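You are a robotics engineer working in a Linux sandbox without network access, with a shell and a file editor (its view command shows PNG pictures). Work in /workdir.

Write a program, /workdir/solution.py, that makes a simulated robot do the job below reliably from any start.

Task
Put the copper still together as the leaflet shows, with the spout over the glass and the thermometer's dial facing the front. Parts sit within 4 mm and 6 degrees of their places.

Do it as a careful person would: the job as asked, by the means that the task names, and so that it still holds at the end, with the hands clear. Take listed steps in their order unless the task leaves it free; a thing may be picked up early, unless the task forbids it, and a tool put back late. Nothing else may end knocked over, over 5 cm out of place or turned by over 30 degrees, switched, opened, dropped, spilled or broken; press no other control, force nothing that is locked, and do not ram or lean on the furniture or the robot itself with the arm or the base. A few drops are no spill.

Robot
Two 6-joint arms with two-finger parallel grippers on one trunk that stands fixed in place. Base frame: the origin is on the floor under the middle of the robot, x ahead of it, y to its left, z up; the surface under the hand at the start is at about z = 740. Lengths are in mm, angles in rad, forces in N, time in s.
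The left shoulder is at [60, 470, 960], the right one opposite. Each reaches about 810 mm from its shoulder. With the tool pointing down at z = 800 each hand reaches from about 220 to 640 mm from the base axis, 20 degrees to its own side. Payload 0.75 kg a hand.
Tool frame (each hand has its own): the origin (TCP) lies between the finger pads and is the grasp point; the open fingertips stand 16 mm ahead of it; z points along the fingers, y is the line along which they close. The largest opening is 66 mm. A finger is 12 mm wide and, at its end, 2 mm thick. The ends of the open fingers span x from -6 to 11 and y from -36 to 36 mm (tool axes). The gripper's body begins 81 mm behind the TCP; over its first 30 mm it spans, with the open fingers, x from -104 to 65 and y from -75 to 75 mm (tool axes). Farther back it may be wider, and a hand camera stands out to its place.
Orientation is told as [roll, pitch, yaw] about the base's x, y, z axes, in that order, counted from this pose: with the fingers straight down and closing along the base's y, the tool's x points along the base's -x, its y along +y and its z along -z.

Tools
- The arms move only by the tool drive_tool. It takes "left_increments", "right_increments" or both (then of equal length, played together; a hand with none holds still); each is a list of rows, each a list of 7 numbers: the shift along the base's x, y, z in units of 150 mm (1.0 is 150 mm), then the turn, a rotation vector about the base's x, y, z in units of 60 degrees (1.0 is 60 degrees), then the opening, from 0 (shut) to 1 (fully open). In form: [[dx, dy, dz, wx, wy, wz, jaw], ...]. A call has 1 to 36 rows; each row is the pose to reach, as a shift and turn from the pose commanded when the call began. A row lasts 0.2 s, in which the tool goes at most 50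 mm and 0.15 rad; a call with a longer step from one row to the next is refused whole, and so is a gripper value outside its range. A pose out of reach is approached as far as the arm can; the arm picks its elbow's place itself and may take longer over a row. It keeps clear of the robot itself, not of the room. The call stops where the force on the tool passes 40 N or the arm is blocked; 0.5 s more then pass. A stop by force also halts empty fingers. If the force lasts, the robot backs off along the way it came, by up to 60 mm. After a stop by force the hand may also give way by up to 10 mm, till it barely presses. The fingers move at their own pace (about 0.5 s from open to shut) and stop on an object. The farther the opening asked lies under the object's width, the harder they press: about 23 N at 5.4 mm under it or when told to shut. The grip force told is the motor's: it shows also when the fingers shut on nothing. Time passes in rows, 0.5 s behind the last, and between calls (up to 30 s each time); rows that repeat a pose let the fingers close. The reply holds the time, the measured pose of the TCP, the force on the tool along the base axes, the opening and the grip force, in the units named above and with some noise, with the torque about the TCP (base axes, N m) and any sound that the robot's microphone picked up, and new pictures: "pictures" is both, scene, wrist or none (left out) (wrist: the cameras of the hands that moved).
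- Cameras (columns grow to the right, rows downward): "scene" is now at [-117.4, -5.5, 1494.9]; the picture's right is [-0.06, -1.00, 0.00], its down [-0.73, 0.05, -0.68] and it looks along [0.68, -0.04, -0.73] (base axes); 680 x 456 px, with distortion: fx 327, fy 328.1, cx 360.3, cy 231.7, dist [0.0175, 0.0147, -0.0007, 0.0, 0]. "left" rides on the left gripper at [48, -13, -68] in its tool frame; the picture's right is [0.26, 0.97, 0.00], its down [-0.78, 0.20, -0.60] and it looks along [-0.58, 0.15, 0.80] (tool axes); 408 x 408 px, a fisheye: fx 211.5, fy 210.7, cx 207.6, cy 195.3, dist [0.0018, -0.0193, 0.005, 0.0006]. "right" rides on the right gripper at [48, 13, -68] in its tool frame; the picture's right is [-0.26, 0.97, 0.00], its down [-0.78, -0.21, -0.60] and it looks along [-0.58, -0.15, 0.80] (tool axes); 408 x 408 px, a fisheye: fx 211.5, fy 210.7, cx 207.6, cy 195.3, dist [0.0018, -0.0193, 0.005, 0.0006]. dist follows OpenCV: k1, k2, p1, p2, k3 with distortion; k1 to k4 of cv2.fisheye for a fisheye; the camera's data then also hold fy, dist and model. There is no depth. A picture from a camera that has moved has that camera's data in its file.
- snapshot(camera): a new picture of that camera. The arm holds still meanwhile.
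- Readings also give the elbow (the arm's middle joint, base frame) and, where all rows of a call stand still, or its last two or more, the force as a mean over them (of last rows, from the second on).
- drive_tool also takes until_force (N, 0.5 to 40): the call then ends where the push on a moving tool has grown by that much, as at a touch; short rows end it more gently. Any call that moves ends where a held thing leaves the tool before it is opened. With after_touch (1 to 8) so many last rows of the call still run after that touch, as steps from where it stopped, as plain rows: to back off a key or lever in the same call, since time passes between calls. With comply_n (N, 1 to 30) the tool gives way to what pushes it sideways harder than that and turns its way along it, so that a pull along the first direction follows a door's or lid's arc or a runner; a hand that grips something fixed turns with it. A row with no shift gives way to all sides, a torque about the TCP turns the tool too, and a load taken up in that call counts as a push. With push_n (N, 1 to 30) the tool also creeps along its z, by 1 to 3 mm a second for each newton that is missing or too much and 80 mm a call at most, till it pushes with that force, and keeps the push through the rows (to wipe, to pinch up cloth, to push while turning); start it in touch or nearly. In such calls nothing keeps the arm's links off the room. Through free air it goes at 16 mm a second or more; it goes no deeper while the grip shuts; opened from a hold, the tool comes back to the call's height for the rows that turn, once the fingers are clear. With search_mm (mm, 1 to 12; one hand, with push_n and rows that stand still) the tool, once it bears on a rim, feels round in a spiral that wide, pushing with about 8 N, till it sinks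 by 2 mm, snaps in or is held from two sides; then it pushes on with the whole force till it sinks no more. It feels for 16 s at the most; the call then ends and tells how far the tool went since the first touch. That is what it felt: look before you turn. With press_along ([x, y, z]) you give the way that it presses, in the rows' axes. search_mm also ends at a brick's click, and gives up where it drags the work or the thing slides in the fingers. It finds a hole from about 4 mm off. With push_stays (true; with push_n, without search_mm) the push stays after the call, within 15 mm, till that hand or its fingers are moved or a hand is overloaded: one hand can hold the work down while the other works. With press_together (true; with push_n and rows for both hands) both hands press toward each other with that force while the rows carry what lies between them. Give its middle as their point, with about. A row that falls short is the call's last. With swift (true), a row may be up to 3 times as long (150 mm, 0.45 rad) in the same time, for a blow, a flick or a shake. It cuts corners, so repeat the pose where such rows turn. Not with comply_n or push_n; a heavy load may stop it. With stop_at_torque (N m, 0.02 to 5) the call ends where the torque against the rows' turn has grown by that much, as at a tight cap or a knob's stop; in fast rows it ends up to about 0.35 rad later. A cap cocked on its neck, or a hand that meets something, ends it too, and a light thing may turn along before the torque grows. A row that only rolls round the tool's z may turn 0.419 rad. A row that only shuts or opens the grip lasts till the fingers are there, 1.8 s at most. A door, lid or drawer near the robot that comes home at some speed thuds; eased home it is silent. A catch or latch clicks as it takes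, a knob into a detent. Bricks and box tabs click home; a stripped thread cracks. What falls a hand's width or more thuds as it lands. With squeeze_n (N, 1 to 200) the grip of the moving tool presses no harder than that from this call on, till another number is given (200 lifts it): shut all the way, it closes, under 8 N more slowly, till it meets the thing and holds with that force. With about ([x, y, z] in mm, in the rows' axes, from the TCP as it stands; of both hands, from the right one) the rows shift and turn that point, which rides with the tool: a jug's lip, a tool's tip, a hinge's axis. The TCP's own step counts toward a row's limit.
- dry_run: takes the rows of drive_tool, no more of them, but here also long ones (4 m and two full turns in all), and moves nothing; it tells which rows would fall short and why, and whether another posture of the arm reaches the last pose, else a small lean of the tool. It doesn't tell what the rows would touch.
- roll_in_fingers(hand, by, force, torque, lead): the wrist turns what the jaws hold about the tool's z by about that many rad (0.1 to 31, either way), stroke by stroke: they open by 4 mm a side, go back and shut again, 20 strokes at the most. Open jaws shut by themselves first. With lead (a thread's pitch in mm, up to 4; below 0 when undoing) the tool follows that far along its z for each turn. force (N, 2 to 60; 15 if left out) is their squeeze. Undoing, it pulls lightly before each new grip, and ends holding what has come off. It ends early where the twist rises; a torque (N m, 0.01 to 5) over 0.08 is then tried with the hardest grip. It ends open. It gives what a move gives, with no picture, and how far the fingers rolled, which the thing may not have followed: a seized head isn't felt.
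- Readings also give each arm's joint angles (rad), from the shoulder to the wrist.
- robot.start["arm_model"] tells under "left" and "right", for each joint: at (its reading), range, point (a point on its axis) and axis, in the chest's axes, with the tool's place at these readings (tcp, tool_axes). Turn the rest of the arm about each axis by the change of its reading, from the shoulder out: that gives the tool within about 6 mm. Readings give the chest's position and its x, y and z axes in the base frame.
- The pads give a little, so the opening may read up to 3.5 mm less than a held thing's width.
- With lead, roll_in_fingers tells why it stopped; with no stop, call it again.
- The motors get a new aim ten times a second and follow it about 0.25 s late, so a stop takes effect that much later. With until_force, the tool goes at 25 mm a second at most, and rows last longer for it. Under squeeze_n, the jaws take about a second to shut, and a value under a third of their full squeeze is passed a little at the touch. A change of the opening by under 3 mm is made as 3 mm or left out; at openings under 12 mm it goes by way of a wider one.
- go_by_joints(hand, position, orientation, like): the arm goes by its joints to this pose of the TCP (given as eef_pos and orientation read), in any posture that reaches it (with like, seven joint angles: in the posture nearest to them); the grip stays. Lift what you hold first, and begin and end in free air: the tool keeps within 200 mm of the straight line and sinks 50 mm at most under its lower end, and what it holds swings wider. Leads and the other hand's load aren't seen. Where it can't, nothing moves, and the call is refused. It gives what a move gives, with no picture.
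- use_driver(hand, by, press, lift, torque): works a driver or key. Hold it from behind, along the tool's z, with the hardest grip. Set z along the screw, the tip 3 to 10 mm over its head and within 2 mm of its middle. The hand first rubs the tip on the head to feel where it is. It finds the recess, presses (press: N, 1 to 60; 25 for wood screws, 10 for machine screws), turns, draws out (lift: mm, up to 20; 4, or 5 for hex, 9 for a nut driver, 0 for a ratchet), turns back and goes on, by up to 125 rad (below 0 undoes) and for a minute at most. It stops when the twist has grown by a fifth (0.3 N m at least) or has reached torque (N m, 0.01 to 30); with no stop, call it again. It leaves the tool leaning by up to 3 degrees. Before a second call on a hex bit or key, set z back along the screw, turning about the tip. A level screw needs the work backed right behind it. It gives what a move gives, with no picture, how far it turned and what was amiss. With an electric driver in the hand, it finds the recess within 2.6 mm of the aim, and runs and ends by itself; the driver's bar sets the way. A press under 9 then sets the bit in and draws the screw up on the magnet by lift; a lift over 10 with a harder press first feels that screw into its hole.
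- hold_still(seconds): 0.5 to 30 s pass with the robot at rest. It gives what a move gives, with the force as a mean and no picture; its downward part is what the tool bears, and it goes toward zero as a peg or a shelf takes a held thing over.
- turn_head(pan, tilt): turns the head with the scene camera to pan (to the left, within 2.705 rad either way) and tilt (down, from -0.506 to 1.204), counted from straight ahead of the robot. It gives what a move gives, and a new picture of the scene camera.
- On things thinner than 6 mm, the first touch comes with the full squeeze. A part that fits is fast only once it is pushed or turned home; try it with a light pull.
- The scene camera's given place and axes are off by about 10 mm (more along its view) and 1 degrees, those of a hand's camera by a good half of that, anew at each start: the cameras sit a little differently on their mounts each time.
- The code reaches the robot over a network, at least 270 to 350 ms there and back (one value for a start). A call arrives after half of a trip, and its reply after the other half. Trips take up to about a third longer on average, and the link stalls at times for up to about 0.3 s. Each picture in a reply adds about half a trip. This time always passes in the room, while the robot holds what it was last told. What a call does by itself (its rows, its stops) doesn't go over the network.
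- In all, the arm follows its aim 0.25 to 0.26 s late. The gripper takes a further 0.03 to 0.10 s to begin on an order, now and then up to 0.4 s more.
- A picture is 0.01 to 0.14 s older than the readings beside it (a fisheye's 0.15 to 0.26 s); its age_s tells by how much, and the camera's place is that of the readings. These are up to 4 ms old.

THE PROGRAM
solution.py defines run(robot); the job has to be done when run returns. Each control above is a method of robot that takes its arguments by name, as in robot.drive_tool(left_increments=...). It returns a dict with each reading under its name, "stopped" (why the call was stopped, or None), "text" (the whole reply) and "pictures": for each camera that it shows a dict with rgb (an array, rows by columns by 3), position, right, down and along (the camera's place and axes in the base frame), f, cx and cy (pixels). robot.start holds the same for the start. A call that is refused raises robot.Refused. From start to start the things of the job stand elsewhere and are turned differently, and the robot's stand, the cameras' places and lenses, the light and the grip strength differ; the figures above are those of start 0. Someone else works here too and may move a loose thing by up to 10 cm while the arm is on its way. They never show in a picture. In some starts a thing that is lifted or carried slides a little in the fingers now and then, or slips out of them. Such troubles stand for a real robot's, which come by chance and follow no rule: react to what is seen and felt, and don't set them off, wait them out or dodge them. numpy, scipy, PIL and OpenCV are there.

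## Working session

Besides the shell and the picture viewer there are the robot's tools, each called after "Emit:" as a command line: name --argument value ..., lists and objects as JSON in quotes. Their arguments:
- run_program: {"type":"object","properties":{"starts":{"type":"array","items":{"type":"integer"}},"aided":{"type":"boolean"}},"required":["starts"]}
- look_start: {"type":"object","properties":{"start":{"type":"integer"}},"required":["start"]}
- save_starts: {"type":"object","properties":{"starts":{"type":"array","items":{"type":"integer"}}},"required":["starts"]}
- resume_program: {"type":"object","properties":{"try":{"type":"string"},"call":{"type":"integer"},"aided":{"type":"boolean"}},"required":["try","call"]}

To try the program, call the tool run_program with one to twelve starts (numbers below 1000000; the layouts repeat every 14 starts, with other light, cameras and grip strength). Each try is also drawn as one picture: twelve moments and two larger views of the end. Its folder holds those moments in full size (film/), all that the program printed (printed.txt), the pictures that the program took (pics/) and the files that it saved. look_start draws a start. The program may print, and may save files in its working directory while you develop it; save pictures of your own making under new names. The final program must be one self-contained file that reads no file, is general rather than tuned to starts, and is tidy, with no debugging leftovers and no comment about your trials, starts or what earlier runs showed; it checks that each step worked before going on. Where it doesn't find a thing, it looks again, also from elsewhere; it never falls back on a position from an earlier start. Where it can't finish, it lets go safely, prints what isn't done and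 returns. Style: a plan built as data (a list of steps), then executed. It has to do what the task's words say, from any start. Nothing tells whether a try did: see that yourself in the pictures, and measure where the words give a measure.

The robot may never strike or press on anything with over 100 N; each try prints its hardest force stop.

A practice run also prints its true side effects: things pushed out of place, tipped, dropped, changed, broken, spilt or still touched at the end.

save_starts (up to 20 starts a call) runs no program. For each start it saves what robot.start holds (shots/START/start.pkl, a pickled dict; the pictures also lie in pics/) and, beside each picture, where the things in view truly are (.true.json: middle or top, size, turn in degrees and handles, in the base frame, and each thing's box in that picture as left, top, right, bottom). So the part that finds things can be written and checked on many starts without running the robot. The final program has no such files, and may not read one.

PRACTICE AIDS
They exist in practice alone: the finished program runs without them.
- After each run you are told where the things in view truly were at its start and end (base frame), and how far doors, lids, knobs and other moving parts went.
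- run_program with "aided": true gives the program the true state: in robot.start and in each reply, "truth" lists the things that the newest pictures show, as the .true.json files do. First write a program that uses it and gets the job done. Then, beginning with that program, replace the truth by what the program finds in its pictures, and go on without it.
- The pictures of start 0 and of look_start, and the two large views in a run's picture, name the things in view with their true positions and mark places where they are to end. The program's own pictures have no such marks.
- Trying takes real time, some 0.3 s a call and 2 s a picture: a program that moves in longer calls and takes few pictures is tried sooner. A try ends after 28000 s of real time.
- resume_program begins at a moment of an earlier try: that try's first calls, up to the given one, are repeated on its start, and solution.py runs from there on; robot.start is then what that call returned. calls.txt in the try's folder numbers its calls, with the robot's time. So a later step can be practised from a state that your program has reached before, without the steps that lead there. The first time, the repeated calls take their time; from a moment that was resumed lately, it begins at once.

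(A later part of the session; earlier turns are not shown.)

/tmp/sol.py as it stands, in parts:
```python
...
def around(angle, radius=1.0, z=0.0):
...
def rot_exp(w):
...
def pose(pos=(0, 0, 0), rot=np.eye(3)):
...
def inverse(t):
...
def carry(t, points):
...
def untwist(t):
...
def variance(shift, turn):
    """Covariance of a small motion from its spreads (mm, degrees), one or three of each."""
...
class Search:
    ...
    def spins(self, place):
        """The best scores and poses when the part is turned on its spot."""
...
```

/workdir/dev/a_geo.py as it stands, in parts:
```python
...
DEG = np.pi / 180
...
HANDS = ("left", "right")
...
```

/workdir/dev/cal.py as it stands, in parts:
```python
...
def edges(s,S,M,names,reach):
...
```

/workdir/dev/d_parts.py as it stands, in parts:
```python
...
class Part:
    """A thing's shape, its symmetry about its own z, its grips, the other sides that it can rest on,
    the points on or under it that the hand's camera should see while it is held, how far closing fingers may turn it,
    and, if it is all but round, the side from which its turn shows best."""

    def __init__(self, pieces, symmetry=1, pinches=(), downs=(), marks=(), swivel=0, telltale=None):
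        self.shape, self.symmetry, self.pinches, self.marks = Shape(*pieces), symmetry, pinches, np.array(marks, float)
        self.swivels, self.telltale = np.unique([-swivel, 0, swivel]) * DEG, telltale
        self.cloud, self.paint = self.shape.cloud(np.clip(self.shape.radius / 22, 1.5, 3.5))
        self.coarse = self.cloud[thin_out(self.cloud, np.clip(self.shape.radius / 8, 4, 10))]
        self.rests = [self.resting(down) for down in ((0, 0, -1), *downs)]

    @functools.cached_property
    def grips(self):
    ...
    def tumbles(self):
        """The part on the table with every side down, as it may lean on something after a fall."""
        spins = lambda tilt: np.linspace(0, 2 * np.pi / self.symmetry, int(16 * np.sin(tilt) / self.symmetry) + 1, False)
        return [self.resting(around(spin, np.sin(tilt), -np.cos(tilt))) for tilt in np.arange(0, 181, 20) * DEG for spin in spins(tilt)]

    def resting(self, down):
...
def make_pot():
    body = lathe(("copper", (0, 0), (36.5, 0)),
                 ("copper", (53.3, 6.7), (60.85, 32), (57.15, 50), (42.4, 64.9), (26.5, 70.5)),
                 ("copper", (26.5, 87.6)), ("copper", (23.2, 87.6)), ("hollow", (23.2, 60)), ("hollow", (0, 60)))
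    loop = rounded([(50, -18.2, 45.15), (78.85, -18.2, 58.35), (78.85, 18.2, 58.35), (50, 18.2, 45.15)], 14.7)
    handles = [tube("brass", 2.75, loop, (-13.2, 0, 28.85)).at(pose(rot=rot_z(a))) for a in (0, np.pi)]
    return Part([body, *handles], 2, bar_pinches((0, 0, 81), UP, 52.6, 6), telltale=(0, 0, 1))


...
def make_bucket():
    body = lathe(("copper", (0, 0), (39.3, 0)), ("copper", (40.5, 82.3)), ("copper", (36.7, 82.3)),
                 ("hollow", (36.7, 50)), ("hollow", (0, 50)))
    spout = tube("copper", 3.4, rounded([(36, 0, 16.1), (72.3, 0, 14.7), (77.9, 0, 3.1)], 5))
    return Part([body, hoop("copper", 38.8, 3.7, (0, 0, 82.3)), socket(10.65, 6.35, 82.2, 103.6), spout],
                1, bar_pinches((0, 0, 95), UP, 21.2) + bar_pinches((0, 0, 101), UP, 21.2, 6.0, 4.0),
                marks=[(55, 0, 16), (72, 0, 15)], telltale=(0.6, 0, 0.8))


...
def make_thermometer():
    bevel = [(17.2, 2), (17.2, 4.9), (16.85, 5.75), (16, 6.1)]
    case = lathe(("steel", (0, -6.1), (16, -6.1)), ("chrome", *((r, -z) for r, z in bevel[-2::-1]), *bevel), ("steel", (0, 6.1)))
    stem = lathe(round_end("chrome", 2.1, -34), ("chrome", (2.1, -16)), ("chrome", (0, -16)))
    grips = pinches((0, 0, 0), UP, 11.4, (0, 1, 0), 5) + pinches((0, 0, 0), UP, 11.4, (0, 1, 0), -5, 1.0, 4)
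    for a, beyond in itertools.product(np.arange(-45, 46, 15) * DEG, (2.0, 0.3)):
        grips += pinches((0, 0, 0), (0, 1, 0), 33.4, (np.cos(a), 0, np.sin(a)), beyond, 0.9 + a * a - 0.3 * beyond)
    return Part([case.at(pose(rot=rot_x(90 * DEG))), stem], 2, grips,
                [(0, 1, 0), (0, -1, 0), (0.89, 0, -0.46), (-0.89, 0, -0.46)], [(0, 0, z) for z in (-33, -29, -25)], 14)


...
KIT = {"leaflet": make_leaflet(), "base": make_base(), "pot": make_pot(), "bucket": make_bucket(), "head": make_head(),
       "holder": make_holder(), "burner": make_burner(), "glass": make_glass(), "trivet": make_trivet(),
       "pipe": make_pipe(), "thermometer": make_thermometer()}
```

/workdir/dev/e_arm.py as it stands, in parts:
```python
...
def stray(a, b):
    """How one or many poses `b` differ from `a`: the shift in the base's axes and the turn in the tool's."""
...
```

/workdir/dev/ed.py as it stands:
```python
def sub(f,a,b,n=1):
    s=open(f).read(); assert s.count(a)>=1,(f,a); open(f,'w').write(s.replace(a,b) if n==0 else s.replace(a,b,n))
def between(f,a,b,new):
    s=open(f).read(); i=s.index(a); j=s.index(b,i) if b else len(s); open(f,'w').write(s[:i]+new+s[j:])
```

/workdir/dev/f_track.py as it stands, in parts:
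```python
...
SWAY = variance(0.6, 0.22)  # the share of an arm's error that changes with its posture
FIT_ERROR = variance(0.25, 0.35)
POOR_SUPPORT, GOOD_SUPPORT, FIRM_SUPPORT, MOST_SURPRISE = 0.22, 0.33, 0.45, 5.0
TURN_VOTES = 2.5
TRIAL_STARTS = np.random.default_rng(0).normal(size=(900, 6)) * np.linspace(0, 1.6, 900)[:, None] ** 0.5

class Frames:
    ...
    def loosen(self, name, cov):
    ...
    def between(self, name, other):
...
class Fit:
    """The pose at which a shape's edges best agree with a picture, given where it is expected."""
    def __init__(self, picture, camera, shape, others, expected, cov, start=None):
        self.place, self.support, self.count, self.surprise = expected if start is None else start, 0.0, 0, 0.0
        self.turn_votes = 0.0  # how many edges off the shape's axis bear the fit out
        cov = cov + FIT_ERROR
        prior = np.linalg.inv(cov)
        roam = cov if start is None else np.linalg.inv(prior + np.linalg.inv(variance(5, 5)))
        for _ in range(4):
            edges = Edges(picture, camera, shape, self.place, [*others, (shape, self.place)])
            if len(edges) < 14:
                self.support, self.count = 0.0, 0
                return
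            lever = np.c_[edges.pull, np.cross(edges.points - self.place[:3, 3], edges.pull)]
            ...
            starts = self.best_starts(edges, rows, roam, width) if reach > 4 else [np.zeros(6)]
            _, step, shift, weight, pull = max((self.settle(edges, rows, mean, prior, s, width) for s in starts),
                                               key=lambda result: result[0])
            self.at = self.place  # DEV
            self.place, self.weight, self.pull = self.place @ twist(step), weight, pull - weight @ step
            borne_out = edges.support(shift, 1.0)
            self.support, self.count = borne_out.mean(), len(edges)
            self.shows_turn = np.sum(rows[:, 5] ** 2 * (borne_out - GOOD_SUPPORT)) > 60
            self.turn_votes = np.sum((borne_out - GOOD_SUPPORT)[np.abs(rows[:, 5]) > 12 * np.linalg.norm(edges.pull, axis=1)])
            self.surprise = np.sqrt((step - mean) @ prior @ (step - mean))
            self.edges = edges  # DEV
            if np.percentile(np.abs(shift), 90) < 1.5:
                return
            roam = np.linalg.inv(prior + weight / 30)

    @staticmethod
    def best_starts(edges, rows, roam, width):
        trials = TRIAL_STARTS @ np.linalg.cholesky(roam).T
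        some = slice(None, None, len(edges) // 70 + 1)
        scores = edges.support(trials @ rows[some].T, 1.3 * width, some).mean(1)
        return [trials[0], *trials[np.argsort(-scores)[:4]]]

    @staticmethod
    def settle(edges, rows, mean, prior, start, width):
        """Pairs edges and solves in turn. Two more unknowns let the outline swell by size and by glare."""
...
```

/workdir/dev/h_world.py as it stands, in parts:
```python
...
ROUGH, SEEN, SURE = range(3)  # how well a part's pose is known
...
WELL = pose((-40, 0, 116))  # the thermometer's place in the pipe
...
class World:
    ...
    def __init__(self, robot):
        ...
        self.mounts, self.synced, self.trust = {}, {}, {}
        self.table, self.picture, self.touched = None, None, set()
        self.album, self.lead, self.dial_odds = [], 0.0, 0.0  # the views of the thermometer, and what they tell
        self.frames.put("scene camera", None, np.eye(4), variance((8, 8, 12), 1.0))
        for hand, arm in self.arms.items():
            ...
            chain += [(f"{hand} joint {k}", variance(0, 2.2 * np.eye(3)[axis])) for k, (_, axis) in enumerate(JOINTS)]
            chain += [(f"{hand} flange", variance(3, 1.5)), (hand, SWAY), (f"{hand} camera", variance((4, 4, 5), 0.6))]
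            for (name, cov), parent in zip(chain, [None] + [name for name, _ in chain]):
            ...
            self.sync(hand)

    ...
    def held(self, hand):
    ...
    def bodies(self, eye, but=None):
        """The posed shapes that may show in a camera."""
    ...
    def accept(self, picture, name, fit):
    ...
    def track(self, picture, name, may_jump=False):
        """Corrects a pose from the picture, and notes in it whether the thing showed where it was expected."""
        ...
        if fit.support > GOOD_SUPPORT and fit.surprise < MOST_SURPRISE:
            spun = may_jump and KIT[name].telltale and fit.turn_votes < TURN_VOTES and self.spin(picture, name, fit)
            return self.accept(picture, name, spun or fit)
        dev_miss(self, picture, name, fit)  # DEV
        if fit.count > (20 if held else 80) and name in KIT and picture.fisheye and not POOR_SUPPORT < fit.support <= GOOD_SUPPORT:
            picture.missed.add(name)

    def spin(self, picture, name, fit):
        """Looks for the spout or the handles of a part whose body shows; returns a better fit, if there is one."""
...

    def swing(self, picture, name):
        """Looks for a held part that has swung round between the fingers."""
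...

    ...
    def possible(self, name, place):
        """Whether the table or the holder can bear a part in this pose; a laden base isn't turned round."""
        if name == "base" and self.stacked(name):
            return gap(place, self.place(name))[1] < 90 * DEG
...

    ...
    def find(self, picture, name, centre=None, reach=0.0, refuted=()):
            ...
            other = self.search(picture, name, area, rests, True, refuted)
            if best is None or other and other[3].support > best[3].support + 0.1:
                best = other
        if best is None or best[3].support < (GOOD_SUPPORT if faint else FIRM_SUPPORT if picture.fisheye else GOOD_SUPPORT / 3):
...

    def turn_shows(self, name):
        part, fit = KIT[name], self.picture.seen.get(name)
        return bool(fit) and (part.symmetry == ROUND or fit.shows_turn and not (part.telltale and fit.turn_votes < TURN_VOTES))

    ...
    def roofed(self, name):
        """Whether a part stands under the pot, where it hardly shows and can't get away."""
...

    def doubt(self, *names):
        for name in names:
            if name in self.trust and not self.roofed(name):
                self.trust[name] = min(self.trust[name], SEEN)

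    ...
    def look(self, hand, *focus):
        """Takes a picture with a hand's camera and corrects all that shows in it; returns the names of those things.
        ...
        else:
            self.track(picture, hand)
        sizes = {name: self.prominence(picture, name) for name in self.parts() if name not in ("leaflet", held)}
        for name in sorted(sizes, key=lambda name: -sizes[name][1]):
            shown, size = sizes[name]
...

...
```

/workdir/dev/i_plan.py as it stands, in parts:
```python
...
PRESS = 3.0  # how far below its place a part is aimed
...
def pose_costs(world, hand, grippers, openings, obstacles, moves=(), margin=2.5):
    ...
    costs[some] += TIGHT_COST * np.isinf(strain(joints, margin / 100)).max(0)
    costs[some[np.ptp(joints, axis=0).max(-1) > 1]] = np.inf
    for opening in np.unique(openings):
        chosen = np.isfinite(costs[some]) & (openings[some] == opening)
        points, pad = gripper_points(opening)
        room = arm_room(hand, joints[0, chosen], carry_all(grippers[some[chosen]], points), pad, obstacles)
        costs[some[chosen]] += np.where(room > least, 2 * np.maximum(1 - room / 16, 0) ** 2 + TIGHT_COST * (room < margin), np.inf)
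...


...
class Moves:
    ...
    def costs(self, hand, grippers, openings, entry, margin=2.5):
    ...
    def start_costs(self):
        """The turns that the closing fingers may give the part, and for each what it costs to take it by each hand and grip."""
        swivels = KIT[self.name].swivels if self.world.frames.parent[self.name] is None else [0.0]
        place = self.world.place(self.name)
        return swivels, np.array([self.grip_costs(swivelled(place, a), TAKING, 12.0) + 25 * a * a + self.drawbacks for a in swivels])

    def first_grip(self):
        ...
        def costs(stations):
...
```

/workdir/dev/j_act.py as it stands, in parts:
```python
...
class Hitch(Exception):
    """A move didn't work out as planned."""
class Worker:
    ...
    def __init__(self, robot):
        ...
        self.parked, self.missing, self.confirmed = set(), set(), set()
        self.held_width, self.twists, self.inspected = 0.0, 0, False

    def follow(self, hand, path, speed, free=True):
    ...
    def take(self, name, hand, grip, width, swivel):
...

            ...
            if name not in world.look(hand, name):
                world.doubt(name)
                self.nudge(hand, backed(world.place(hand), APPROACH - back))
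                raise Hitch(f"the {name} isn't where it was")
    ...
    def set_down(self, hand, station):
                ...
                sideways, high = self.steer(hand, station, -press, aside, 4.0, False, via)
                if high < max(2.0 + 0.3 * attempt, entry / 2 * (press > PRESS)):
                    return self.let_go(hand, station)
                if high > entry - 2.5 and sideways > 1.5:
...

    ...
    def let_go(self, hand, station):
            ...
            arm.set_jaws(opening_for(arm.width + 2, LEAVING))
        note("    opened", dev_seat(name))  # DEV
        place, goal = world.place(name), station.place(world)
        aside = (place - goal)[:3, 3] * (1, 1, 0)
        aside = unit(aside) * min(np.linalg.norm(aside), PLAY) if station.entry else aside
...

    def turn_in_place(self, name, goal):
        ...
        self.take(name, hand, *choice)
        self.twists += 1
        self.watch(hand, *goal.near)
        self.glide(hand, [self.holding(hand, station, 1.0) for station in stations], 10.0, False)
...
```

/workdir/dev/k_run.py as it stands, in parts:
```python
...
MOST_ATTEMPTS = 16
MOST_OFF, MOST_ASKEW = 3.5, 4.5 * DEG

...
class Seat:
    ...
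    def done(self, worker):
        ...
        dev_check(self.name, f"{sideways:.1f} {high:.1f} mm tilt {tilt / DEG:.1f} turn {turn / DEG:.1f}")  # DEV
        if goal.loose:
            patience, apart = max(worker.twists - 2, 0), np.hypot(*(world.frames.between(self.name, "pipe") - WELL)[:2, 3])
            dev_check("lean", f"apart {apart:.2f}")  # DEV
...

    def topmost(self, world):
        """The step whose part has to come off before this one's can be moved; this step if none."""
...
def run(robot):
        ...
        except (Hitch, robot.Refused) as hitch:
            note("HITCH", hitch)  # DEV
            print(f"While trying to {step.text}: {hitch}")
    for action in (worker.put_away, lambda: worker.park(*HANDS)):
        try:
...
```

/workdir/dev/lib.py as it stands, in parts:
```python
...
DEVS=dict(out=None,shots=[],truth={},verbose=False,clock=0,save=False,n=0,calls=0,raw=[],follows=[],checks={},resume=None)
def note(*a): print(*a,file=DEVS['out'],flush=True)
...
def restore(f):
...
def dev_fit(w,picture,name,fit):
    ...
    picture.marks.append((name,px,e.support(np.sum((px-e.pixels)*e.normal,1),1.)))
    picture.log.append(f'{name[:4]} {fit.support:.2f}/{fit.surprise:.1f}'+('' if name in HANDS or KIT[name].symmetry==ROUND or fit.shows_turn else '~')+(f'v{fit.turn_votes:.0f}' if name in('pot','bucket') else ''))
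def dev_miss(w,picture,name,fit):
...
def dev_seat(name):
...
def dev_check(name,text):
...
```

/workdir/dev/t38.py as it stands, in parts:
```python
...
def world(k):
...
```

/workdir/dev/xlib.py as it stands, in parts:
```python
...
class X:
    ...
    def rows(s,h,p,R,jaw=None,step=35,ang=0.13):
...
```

View /workdir/pics/s.png

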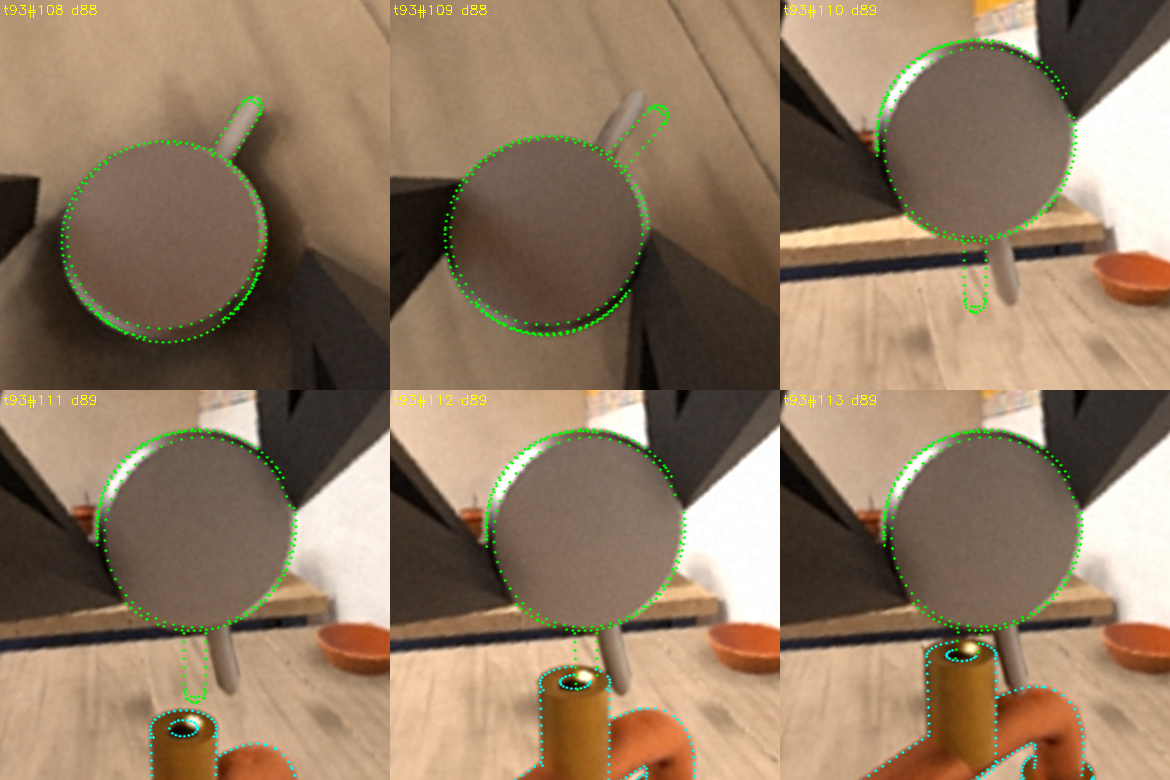

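```bash
cd /workdir/dev; grep -n "class Shape" -A32 b_mesh.py | head -60; grep -n "def swivelled" -A6 a_geo.py; grep -n "def variance" -A5 a_geo.py;  grep -n "def poll" -A24 g_find.py; grep -n "class Edges" -A75 c_pic.py
```

```text
162:class Shape:
163-    """Pieces that move together; finds their outline and what rays hit."""
164-
165-    def __init__(self, *pieces):
166-        starts = np.cumsum([0] + [len(p.points) for p in pieces])
167-        self.links = np.concatenate([p.links + s for p, s in zip(pieces, starts)])
168-        self.points, self.normals, self.creases, self.faces, self.paint = (
169-            np.concatenate([getattr(p, key) for p in pieces])
170-            for key in ("points", "normals", "creases", "faces", "paint"))
171-        corners = self.faces.reshape(-1, 3)
172-        self.centre = (corners.min(0) + corners.max(0)) / 2
173-        self.radius = np.linalg.norm(corners - self.centre, axis=1).max()
174-
175-    def cloud(self, step):
176-        """Points spread over the surface, about `step` apart, and their materials."""
177-        counts = np.ceil(1.5 * np.linalg.norm(self.faces - np.roll(self.faces, 1, 1), axis=2).max(1) / step)
178-        points, paint = [], []
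179-        for n in np.unique(counts).astype(int):
180-            weights = np.array([(i, j, n - i - j) for i in range(n + 1) for j in range(n + 1 - i)]) / n
181-            points.append((weights @ self.faces[counts == n]).reshape(-1, 3))
182-            paint.append(np.repeat(self.paint[counts == n], len(weights)))
183-        points, paint = np.concatenate(points), np.concatenate(paint)
184-        keep = thin_out(points, step)
185-        return points[keep], paint[keep]
186-
187-    @functools.cached_property
188-    def field(self):
189-        """A grid that holds the nearest point of the surface for each cell."""
190-        cell = np.clip(self.radius / 60, 1.5, 6.0)
191-        points = self.cloud(0.7 * cell)[0].astype(np.float32)
192-        corner = points.min(0) - FAR
193-        owner = np.full(np.ceil((points.max(0) + FAR - corner) / cell).astype(int) + 1, -1, np.int32)
194-        owner[tuple(np.round((points - corner) / cell).astype(int).T)] = np.arange(len(points))
83:def swivelled(t, angle):
84-    return pose(t[:3, 3], rot_z(angle) @ t[:3, :3])
85-
86-
87-def heading(t):
88-    return np.arctan2(t[1, 0], t[0, 0])
89-
114:def variance(shift, turn):
115-    """Covariance of a small motion from its spreads (mm, degrees), one or three of each."""
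116-    return np.diag(np.r_[np.ones(3) * shift, np.ones(3) * turn * DEG] ** 2)
117-
118-
119-def thin_out(points, step):
146:def poll(pictures, part, starts, obstacles):
147-    """The free pose near one of the starts, turned any way, that several pictures bear out best;
148-    its votes, and those of its best rival."""
149-    core = 0.7 * part.coarse[part.coarse[:, 2] > -17]
150-
151-    def tally(places):
152-        counts = np.array([sum(votes(picture, part.shape, place) for picture in pictures)
153-                           - 1000 * (room_at(carry(place, core) + POLL_SHIFTS[:, None], 0, obstacles) < 1.5) for place in places])
154-        return counts.max(1), np.array([shifted(place, POLL_SHIFTS[k]) for place, k in zip(places, counts.argmax(1))])
155-
156-    counts, places = tally([swivelled(place, turn) for place in starts for turn in part.turns(place, 24)])
157-    finer = tally([swivelled(place, turn * DEG) for place in places[np.argsort(-counts)[:8]] for turn in (-8, 8)])
158-    counts, places = np.r_[counts, finer[0]], np.r_[places, finer[1]]
159-    best = places[np.argmax(counts)]
160-    far, turn = np.array([gap(best, part.likest(place, best)) for place in places]).T
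161-    return best, counts.max(), np.max(counts[(far > 8) | (turn > 45 * DEG)], initial=0)
79:class Edges:
80-    """The edges that one posed shape should show in a picture."""
81-
82-    def __init__(self, picture, camera, shape, place, bodies, most=260):
83-        eye, view = camera[:3, 3], inverse(camera)
84-        points, across, outward = shape.outline(carry(inverse(place), eye))
85-        points, across, outward = carry(place, points), across @ place[:3, :3].T, outward @ place[:3, :3].T
86-        pixels = picture.project(carry(view, points))
87-        keep = np.flatnonzero(picture.inside(pixels, 5) & (points[:, 2] > TABLE_Z - 30))
88-        cells = np.c_[pixels[keep] / 2, across[keep] * 1.2, np.linalg.norm(points[keep] - eye, axis=1) / 6]
89-        keep = keep[np.sort(np.unique(np.round(cells), axis=0, return_index=True)[1])]
90-        keep = keep[np.linspace(0, len(keep) - 1, min(len(keep), 3 * most)).astype(int)]
91-        probes = points[keep] + 0.8 * np.stack([outward[keep], -across[keep], across[keep]]) - eye
92-        depth, paint = (a.reshape(3, -1) for a in cast_all(bodies, eye, unit(probes.reshape(-1, 3))))
93-        contrast = TONES[paint[1]] - TONES[paint[2]]
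94-        reach = np.linalg.norm(probes[0], axis=1)
95-        shown = (depth[0] > reach - 1.5) & (depth[2] > reach - 12) & (np.linalg.norm(contrast, axis=1) > 0.2)
96-        shown = np.flatnonzero(shown & ~(np.isin(paint[1], ELUSIVE) & (paint[2] == MATERIAL["paper"]) & (place[2, 3] < TABLE_Z + 75)))
97-        shown = shown[np.linspace(0, len(shown) - 1, min(len(shown), most)).astype(int)]
98-        keep, self.contrast, self.elusive = keep[shown], contrast[shown], np.isin(paint[1, shown], ELUSIVE)
99-        self.keep, self.trace = keep, shape.trace  # DEV
100-        self.points, self.pixels = points[keep], pixels[keep]
101-        along = picture.project(carry(view, self.points + np.cross(across[keep], unit(self.points - eye)) * 0.1))
102-        step = (picture.project(carry(view, self.points + across[keep] * 0.1)) - self.pixels) / 0.1
103-        normal = unit((along - self.pixels) @ [[0, 1], [-1, 0]])
104-        scale = np.sum(normal * step, 1, keepdims=True)
105-        self.normal = normal * np.sign(scale)
106-        self.pull = across[keep] * np.abs(scale)  # pixels across the edge for each mm that it shifts
107-
108-    def __len__(self):
109-        return len(self.points)
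110-
111-    def search(self, picture, reach):
112-        """Finds colour steps of the expected kind across each edge: offsets (px) and strengths (0 to 1)."""
113-        steps = np.arange(-reach - 2, reach + 2.1, 0.5)
114-        line = self.pixels[:, None] + steps[:, None] * self.normal[:, None]
115-        aside = (self.normal @ [[0, 1], [-1, 0]])[:, None]
116-        colour = sum(picture.sample(line + k * aside) for k in (-1, 0, 1)) / 3
117-        rise = colour[:, 3:-3] * 0
118-        for k in (1, 2):
119-            rise += colour[:, 3 + k:colour.shape[1] - 3 + k] - colour[:, 3 - k:-3 - k]
120-        slope = np.sqrt(rise.mean(-1) ** 2 + 6 * rise.var(-1))
121-        tones = tone(colour)
122-        change = tones[:, :-8] - tones[:, 8:]
123-        size = np.linalg.norm(self.contrast, axis=1, keepdims=True)
124-        match = np.einsum("nkc,nc->nk", change, self.contrast / size)
125-        unsigned = np.linalg.norm(change, axis=-1)
126-        match = np.where(size > 1, np.maximum(match, 0) ** 1.5 / np.sqrt(unsigned + 1e-6), 0.7 * unsigned)
127-        before, here, after = slope[:, :-2], slope[:, 1:-1], slope[:, 2:]
128-        strength = np.minimum(match / np.clip(0.45 * size, 0.6, 2.0), 1) ** 2 * np.minimum(here / 25, 1)
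129-        if self.elusive.any():
130-            ridge = picture.ridge(line[self.elusive, 4:-4], self.normal[self.elusive, None])
131-            strength[self.elusive] = np.clip((ridge - 0.15) / 0.35, 0, 1)
132-        strength *= (here > before) & (here >= after) & picture.inside(line[:, 4:-4])
133-        offset = steps[4:-4] + 0.25 * (after - before) / np.maximum(2 * here - before - after, 1e-6)
134-        best = np.argsort(-strength, axis=1)[:, :reach // 2 + 2]
135-        self.offsets = np.take_along_axis(np.clip(offset, -99, 99), best, 1)
136-        self.strengths = np.take_along_axis(strength, best, 1)
137-
138-    def support(self, shift, width, some=slice(None)):
139-        """How well each edge is borne out if it lies `shift` px from where it was expected."""
140-        return np.max(self.strengths[some] * np.exp(-0.5 * ((self.offsets[some] - shift[..., None]) / width) ** 2), -1)
141-
142-    def pair(self, shift, width):
143-        """The offset that each edge most likely has, and the trust in it."""
144-        odds = self.strengths * np.exp(-0.5 * ((self.offsets - shift[:, None]) / width) ** 2)
145-        total = odds.sum(1)
146-        return np.sum(odds * self.offsets, 1) / (total + 1e-12), total / (total + 0.2)
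147-
```

```bash
cd /workdir/dev; grep -ho " \(left\|righ\) 0\.[0-9]*" ../runs/02[12]*/out.txt | awk '{print $2}' | sort | uniq -c | head -12 | tr '\n' ' '
cat > /tmp/e.py <<'E'
from ed import *
# turn votes about each axis
sub('f_track.py','''        self.turn_votes = 0.0  # how many edges off the shape's axis bear the fit out
''','''        self.turn_votes = np.zeros(3)  # how many of the edges that tell the turn about each axis bear the fit out
''')
sub('f_track.py','''np.sum((borne_out - GOOD_SUPPORT)[np.abs(rows[:, 5]) > 12 * np.linalg.norm(edges.pull, axis=1)])''','''(borne_out - GOOD_SUPPORT) @ (np.abs(rows[:, 3:]) > 12 * np.linalg.norm(edges.pull, axis=1)[:, None])''')
sub('f_track.py','''FIT_ERROR = variance(0.25, 0.35)
''','''MOUNT = variance((4.5, 4, 7), 0.6)  # how far a hand's camera may sit from where it is said to
FIT_ERROR = variance(0.25, 0.35)
''')
sub('f_track.py','''TURN_VOTES = 2.5
''','''FINGER_SUPPORT, TURN_VOTES = 0.55, 2.5
''')
sub('d_parts.py','''    and, if it is all but round, the side from which its turn shows best."""

    def __init__(self, pieces, symmetry=1, pinches=(), downs=(), marks=(), swivel=0, telltale=None):''','''    and, if it is all but round, the axis of that and the side from which its turn shows best."""

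    def __init__(self, pieces, symmetry=1, pinches=(), downs=(), marks=(), swivel=0, axis=None, telltale=None):''')
sub('d_parts.py','self.swivels, self.telltale = np.unique([-swivel, 0, swivel]) * DEG, telltale','self.swivels, self.axis, self.telltale = np.unique([-swivel, 0, swivel]) * DEG, axis, telltale')
sub('d_parts.py',', telltale=(0, 0, 1))',', axis=2, telltale=(0, 0, 1))')
sub('d_parts.py',', telltale=(0.6, 0, 0.8))',', axis=2, telltale=(0.6, 0, 0.8))')
sub('d_parts.py','for z in (-33, -29, -25)], 14)','for z in (-33, -29, -25)], 14, axis=1)')
sub('d_parts.py','np.arange(-45, 46, 15) * DEG, (2.0, 0.3))','np.arange(-60, 61, 15) * DEG, (2.0, 0.3))')
sub('d_parts.py','''        """The part on the table with every side down, as it may lean on something after a fall."""
''','''        """The part on the table as it may lean on something after a fall: with every side down, but not balanced on its top."""
''')
sub('d_parts.py','''        return [self.resting(around(spin, np.sin(tilt), -np.cos(tilt))) for tilt in np.arange(0, 181, 20) * DEG for spin in spins(tilt)]
''','''        places = [self.resting(around(spin, np.sin(tilt), -np.cos(tilt))) for tilt in np.arange(0, 181, 20) * DEG for spin in spins(tilt)]
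        height = lambda place: carry(place, self.cloud)[:, 2].mean()
        return [place for place in places if place[2, 2] > -0.85 or height(place) < height(places[0])]
''')
sub('h_world.py','variance((4, 4, 5), 0.6))]','MOUNT)]')
sub('h_world.py','''            spun = may_jump and KIT[name].telltale and fit.turn_votes < TURN_VOTES and self.spin(picture, name, fit)
''','''            spun = may_jump and KIT[name].axis and (held or KIT[name].telltale) and self.spin(picture, name, fit)
''')
between('h_world.py','    def spin(self','    def swing(self','''    def track_fingers(self, picture, hand):
        """Learns from the fingers in a picture where the camera sits on its hand."""
        fit = self.fit(picture, hand)
        if fit.support < FINGER_SUPPORT:
            starts = [self.place(hand) @ pose(shift) for shift in itertools.product((-9, 0, 9), repeat=3)]
            loose = max((self.fit(picture, hand, MOUNT, start) for start in starts), key=lambda trial: trial.support)
            note("      fingers", f"{fit.support:.2f} -> {loose.support:.2f}", untwist(inverse(self.place(hand)) @ loose.place)[:3])  # DEV
            if loose.support > max(fit.support + 0.2, FINGER_SUPPORT):
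                self.frames.loosen(f"{hand} camera", MOUNT)
                fit = loose
        if fit.support > FINGER_SUPPORT and fit.surprise < MOST_SURPRISE:
            self.accept(picture, hand, fit)

    def spin(self, picture, name, fit):
        """Looks for the spout, handles or stem of a part of which only the body shows; returns a better fit, if there is one."""
        axis, camera, others = KIT[name].axis, self.place(picture.eye), self.bodies(picture.eye, name)
        if fit.turn_votes[axis] > TURN_VOTES:
            return None
        about = np.eye(3)[axis]
        best = max((Fit(picture, camera, KIT[name].shape, others, fit.place @ pose(rot=rot_exp(a * about)), variance(0.3, 0.4 + 3.6 * about))
                    for a in np.arange(-48, 49, 8) * DEG), key=lambda trial: trial.turn_votes[axis])
        if DEVS["verbose"]: note("      spin?", name, f"{fit.turn_votes[axis]:.1f} -> {best.turn_votes[axis]:.1f}", untwist(inverse(self.place(name)) @ best.place)[3:] / DEG)  # DEV
        if best.turn_votes[axis] < max(fit.turn_votes[axis] + 5, TURN_VOTES) or best.support < fit.support - 0.03:
            return None
        note("      spin", name, f"{fit.turn_votes[axis]:.1f} -> {best.turn_votes[axis]:.1f}", untwist(inverse(self.place(name)) @ best.place) / (1, 1, 1, DEG, DEG, DEG))  # DEV
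        self.frames.loosen(name, variance(0, 30 * about))
        return best

''')
sub('h_world.py','fit.turn_votes < TURN_VOTES))','fit.turn_votes[part.axis] < TURN_VOTES))')
sub('h_world.py','''        else:
            self.track(picture, hand)
''','''        else:
            self.track_fingers(picture, hand)
''')
sub('h_world.py','''if fit.count > (20 if held else 80) and name in KIT and picture.fisheye''','''if fit.count > (20 if held else 80) and picture.fisheye''')
sub('h_world.py','''can bear a part in this pose; a laden base isn't turned round."""
''','''can bear a part in this pose. The leaflet faces the robot; a laden base isn't turned round."""
        if name == "leaflet":
            return place[0, 0] > 0.5
''')
sub('h_world.py','''            if best is None or other and other[3].support > best[3].support + 0.1:
''','''            if best is None or other and other[3].support > best[3].support + 0.1 and other[3].votes > best[3].votes:
''')
sub('f_track.py','''    @staticmethod
    def best_starts(''','''    @property
    def votes(self):
        return (self.support - GOOD_SUPPORT) * self.count

    @staticmethod
    def best_starts(''')
sub('i_plan.py','''        swivels = KIT[self.name].swivels if self.world.frames.parent[self.name] is None else [0.0]
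        place = self.world.place(self.name)
''','''        place = self.world.place(self.name)
        swivels = KIT[self.name].swivels if self.world.frames.parent[self.name] is None and abs(place[2, 1]) < 0.7 else [0.0]
''')
sub('lib.py',"""(f'v{fit.turn_votes:.0f}' if name in('pot','bucket') else '')""","""(f'v{fit.turn_votes[KIT[name].axis]:.0f}' if name in('pot','bucket','thermometer') else '')""")
E
PYTHONPATH=. python /tmp/e.py
cat > t44.py <<'E'
# re-run look on saved pictures: t44.py run focus n n n
from lib import *
import sys
DEVS['out']=sys.stdout; DEVS['verbose']=1
for n in sys.argv[3:]:
    w,p=restore(f'../runs/{sys.argv[1]}/w{int(n):03d}.pkl'); h=p.eye.split()[0]; t=time.time()
    w.look(h,*([sys.argv[2]] if sys.argv[2]!='-' else []))
E
echo; python t44.py 022_start85 - 2 3 4 9 | cut -c1-150;  python t44.py 022_start93 thermometer 109 110 111 112 113 114 116| grep -v dial| sed 's/ \(base\|pot\|buck\|head\|hold\|triv\|glas\) [0-9./~v-]*//g' | cut -c1-150
```

```text
      1 0.37       1 0.49       2 0.51       1 0.58       2 0.61       2 0.63       2 0.65       4 0.66       4 0.67       2 0.68       4 0.69       7 0.70 
      fingers 0.23 -> 0.80 [15.   3.5 -9.8]
   #0 c0 l left 0.80/3.1 base 0.93/1.7 hold 0.95/0.7 pipe 0.82/0.7
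      fingers 0.37 -> 0.87 [13.2  3.6 -4.6]
   #0 c0 l left 0.87/3.4 base 0.90/1.9
      fingers 0.03 -> 0.77 [15.4 -0.1 -8. ]
   #0 c0 l left 0.77/3.7 pot 0.79/3.9v40 base 0.74/2.3 head 0.78/0.6
      fingers 0.03 -> 0.80 [13.9  0.5 -4.4]
   #0 c0 l left 0.80/3.4 base 0.65/2.9 POT! 0.83/6.4 hold 0.84/1.1 pipe 0.76/1.6 HEAD! 0.13/0.4 buck 0.55/1.6~v-2
      spin? thermometer -3.3 -> 6.4 [ 0.4 14.3 -3. ]
      spin thermometer -3.3 -> 6.4 [-0.2  0.1 -0.6  0.4 14.3 -3. ]
   #0 c0 r ther 0.77/0.4v6 thermometer [ 3.2 -5.  -0.5] yaw -0.0 tilt 90.5/90
      spin? thermometer -4.0 -> 7.8 [-1.  12.3 -0.4]
      spin thermometer -4.0 -> 7.8 [-0.2 -1.  -0.5 -1.  12.3 -0.4]
   #0 c0 r ther 0.69/1.0v8 pipe 0.77/0.7 thermometer [ 2.8 -5.3  1.1] yaw -3.3 tilt 12.8/13
      spin? thermometer -4.1 -> 7.9 [ 0.3 12.7  0.4]
      spin thermometer -4.1 -> 7.9 [-0.  -0.4 -0.3  0.3 12.7  0.4]
   #0 c0 r ther 0.67/0.9v8 pipe 0.82/0.5 thermometer [ 3.3 -4.7  1. ] yaw -3.4 tilt 12.6/13
      spin? thermometer -1.0 -> 1.3 [-0.1 14.6  0. ]
   #0 c0 r ther 0.68/0.6v-1 pipe 0.85/2.0 thermometer [ 1.3 -4.3  0.3] yaw -2.5 tilt 1.0/14
      spin? thermometer -0.7 -> 5.8 [-0.  13.2 -0.1]
      spin thermometer -0.7 -> 5.8 [-0.  -0.2 -0.1 -0.  13.2 -0.1]
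   #0 c0 r ther 0.69/0.7v6 pipe 0.82/1.7 thermometer [ 4.3 -3.9  1.1] yaw -2.8 tilt 14.2/14
      spin? thermometer -0.3 -> 3.5 [-0.2 22.2  0. ]
   #0 c0 r ther 0.72/0.5v-0 pipe 0.78/3.5 thermometer [ 0.2 -3.8 -0.6] yaw -2.3 tilt 3.4/22
      spin? thermometer -1.6 -> 7.7 [-0.1 23.8 -0. ]
      spin thermometer -1.6 -> 7.7 [-0.1 -0.2 -0.1 -0.1 23.8 -0. ]
   #0 c0 r ther 0.69/0.2v8 pipe 0.82/3.7 thermometer [ 3.8 -3.8  1. ] yaw -2.8 tilt 24.7/25
```

```bash
cd /workdir/dev; cat > /tmp/e.py <<'E'
from ed import *
sub('f_track.py','MOUNT = variance((4.5, 4, 7), 0.6)','MOUNT = variance((6, 5, 7), 0.6)')
sub('h_world.py','itertools.product((-9, 0, 9), repeat=3)','itertools.product((-11, 0, 11), repeat=3)')
# shun poses at which something went wrong
sub('h_world.py','''        self.table, self.picture, self.touched = None, None, set()
''','''        self.table, self.picture, self.touched = None, None, set()
        self.shunned = {hand: [] for hand in HANDS}  # poses of each gripper at which something went wrong
''')
sub('i_plan.py','''    costs[some[np.ptp(joints, axis=0).max(-1) > 1]] = np.inf
''','''    costs[some[np.ptp(joints, axis=0).max(-1) > 1]] = np.inf
    for place in world.shunned[hand]:
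        far, turn = np.linalg.norm(stray(place, grippers).reshape(-1, 2, 3), axis=2).T
        costs += 2.5 * (far < 70) * np.maximum(1 - turn / (40 * DEG), 0)
''')
sub('j_act.py','''        self.held_width, self.twists, self.inspected = 0.0, 0, False
''','''        self.held_width, self.inspected, self.seatings = 0.0, False, dict.fromkeys(KIT, 0)

    def take_note(self):
        """Makes the hands come from other sides to where they have just met a hitch."""
        for hand in set(HANDS) - self.parked:
            self.world.shunned[hand].append(self.world.place(hand))
''')
sub('j_act.py','''        self.twists += 1
''','')
sub('j_act.py','''        note("    opened", dev_seat(name))  # DEV
''','''        note("    opened", dev_seat(name))  # DEV
        self.seatings[name] += station.parent == "base"
''')
sub('j_act.py','''                world.doubt(name)
                raise Hitch(f"no hand can move the {name}")''','''                world.doubt(name, level=ROUGH)
                raise Hitch(f"no hand can move the {name}")''')
sub('h_world.py','''    def doubt(self, *names):''','''    def doubt(self, *names, level=SEEN):''')
sub('h_world.py','self.trust[name] = min(self.trust[name], SEEN)','self.trust[name] = min(self.trust[name], SEEN if self.frames.parent[name] else level)')
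sub('j_act.py','''                if high < max(2.0 + 0.3 * attempt, entry / 2 * (press > PRESS)):
''','''                if high < max(2.0 + 0.3 * attempt, entry / 2 * (press > PRESS)) and (sideways < 5 or not entry):
''')
sub('k_run.py','''            note("HITCH", hitch)  # DEV
''','''            note("HITCH", hitch)  # DEV
            worker.take_note()
''')
between('k_run.py','        if goal.loose:\n            patience','    def topmost','''        patience = max(worker.seatings[self.name] - 1 - 2 * goal.loose, 0)
        if goal.loose:
            apart = np.hypot(*(world.frames.between(self.name, "pipe") - WELL)[:2, 3])
            dev_check("lean", f"apart {apart:.2f}")  # DEV
            return max(sideways, abs(high)) < MOST_OFF and apart < 1.8 + 0.4 * patience and abs(turn) < (3 + 0.4 * patience) * DEG
        most_turn = MOST_ASKEW if self.topmost(world) is not self else min((3 + 0.7 * patience) * DEG, MOST_ASKEW)
        return max(sideways, abs(high)) < MOST_OFF and tilt < MOST_ASKEW and abs(turn) < most_turn or world.roofed(self.name)

''')
sub('k_run.py','MOST_OFF, MOST_ASKEW = 3.5, 4.5 * DEG','MOST_OFF, MOST_ASKEW = 3.5, 5 * DEG')
E
PYTHONPATH=. python /tmp/e.py; grep -n "def rot_log" -A8 a_geo.py; cat > t50.py <<'E'
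# false alarms of the stem search
from lib import *
import sys,io
for r in sorted(glob.glob('../runs/'+sys.argv[1])):
    ns=[int(l.split()[0][1:]) for l in open(r+'/out.txt') if l.startswith('   #') and l.split()[3:4]==['ther']]; c=0; vs=[]
    for n in ns[:45]:
        w,p=restore(f'{r}/w{n:03d}.pkl'); h=p.eye.split()[0]
        if w.held(h)!='thermometer': continue
        w.shunned={h:[] for h in HANDS}; DEVS['out']=io.StringIO(); w.look(h,'thermometer'); o=DEVS['out'].getvalue(); c+=1
        if 'thermometer' in p.seen: vs.append(round(p.seen['thermometer'].turn_votes[1]))
        if 'spin ther' in o: print(r[8:],n,[l.strip() for l in o.split('\n') if 'spin' in l][0],o.strip()[-22:])
    print(r[8:],c,'held views; votes',*vs)
E
(python t50.py '021*' > /tmp/a.txt & python t50.py '022*' > /tmp/b.txt; wait); cat /tmp/a.txt /tmp/b.txt | cut -c1-170
```

```text
48:def rot_log(rot):
49-    return Rotation.from_matrix(rot).as_rotvec()
50-
51-
52-def turn_onto(a, b):
53-    """The least turn that takes the direction `a` to `b`."""
54-    return Rotation.align_vectors([b], [a])[0].as_matrix()
55-
56-
021_start71 0 held views; votes
021_start74 104 spin thermometer -0.3 -> 5.7 [-0.1  0.3  0.2  0.1 18.1 -0.1] ] yaw -0.7 tilt 18.2/3
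021_start74 125 spin thermometer 0.0 -> 5.7 [ 5.4 -1.4 -1.4  4.4 41.5  2.6]  yaw -0.6 tilt 41.9/10
021_start74 45 held views; votes 7 11 9 8 11 8 10 3 6 -1 -1 0 0 0 0 0 0 6 0 0 0 0 0 0 0 -1 0 -2 0 0 1 0 0 0 1 0 0 0 0 0 0 0 0 0 0
021_start76 45 held views; votes 0 0 0 0 0 0 0 0 0 0 0 0 0 0 0 0 0 0 0 0 0 0 0 0 0 0 0 0 0 0 0 0 0 0 0 0 0 0 0 0 0 0 0 0 0
021_start77 39 held views; votes 14 13 14 14 5 1 1 0 0 0 0 0 0 0 0 0 0 0 0 0 0 0 0 0 0 0 0 0 0 0 0 0 0 0 0 0 0 0 0
021_start78 45 held views; votes 6 4 4 0 0 0 3 -1 0 0 0 0 0 10 11 14 13 11 7 6 5 0 1 1 0 0 0 0 0 0 0 0 0 0 0 0 0 0 0 0 0 0 0 0 0
021_start80 45 held views; votes 3 7 5 2 0 0 0 0 0 0 0 0 0 0 0 0 0 0 0 0 0 0 0 0 0 0 0 0 0 0 0 0 0 0 0 0 0 0 0 0 0 0 0 0 0
021_start81 45 held views; votes 2 4 2 0 0 0 0 0 0 0 0 0 0 0 0 0 0 0 0 0 0 0 0 0 0 0 0 0 0 0 0 0 0 0 0 0 0 0 0 0 0 0 0 0 0
021_start83 45 held views; votes 7 7 3 0 0 0 0 0 0 0 0 0 0 0 0 0 0 0 0 0 0 0 0 0 0 0 0 0 0 0 0 0 0 0 0 0 0 0 0 0 0 0 0 0 0
022_start84 0 held views; votes
022_start85 0 held views; votes
022_start86 0 held views; votes
022_start87 10 held views; votes 0 0 0 0 0 0 0 0 0 0
022_start88 116 spin thermometer -0.7 -> 4.5 [ 0.   0.3  0.1  0.3  7.2 -0.1] .8] yaw 1.7 tilt 1.9/4
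022_start88 14 held views; votes 8 9 6 1 0 0 0 0 -1 4 0 0 0 0
022_start89 14 held views; votes 0 6 4 0 0 0 0 0 0 0 0 0 0 0
022_start90 13 held views; votes 0 0 0 0 0 0 0 0 0 0 0 0 0
022_start91 8 held views; votes 13 13 12 5 2 2 1 1
022_start92 6 held views; votes 6 5 5 0 0 0
022_start93 109 spin thermometer -3.3 -> 6.4 [-0.2  0.1 -0.6  0.4 14.3 -3. ]  yaw -0.0 tilt 90.5/90
022_start93 110 spin thermometer -4.0 -> 7.8 [-0.2 -1.  -0.5 -1.  12.3 -0.4]  yaw -3.3 tilt 12.8/13
022_start93 111 spin thermometer -4.1 -> 7.9 [-0.  -0.4 -0.3  0.3 12.7  0.4]  yaw -3.4 tilt 12.6/13
022_start93 113 spin thermometer -0.7 -> 5.8 [-0.  -0.2 -0.1 -0.  13.2 -0.1]  yaw -2.8 tilt 14.2/14
022_start93 116 spin thermometer -1.6 -> 7.7 [-0.1 -0.2 -0.1 -0.1 23.8 -0. ]  yaw -2.8 tilt 24.7/25
022_start93 117 spin thermometer -0.3 -> 6.1 [-0.1 -0.2 -0.1 -0.3 49.8 -0.1]  yaw -3.6 tilt 50.3/24
022_start93 17 held views; votes 6 8 8 -1 6 0 -1 8 6 0 7 10 4 1 0 0 0
```

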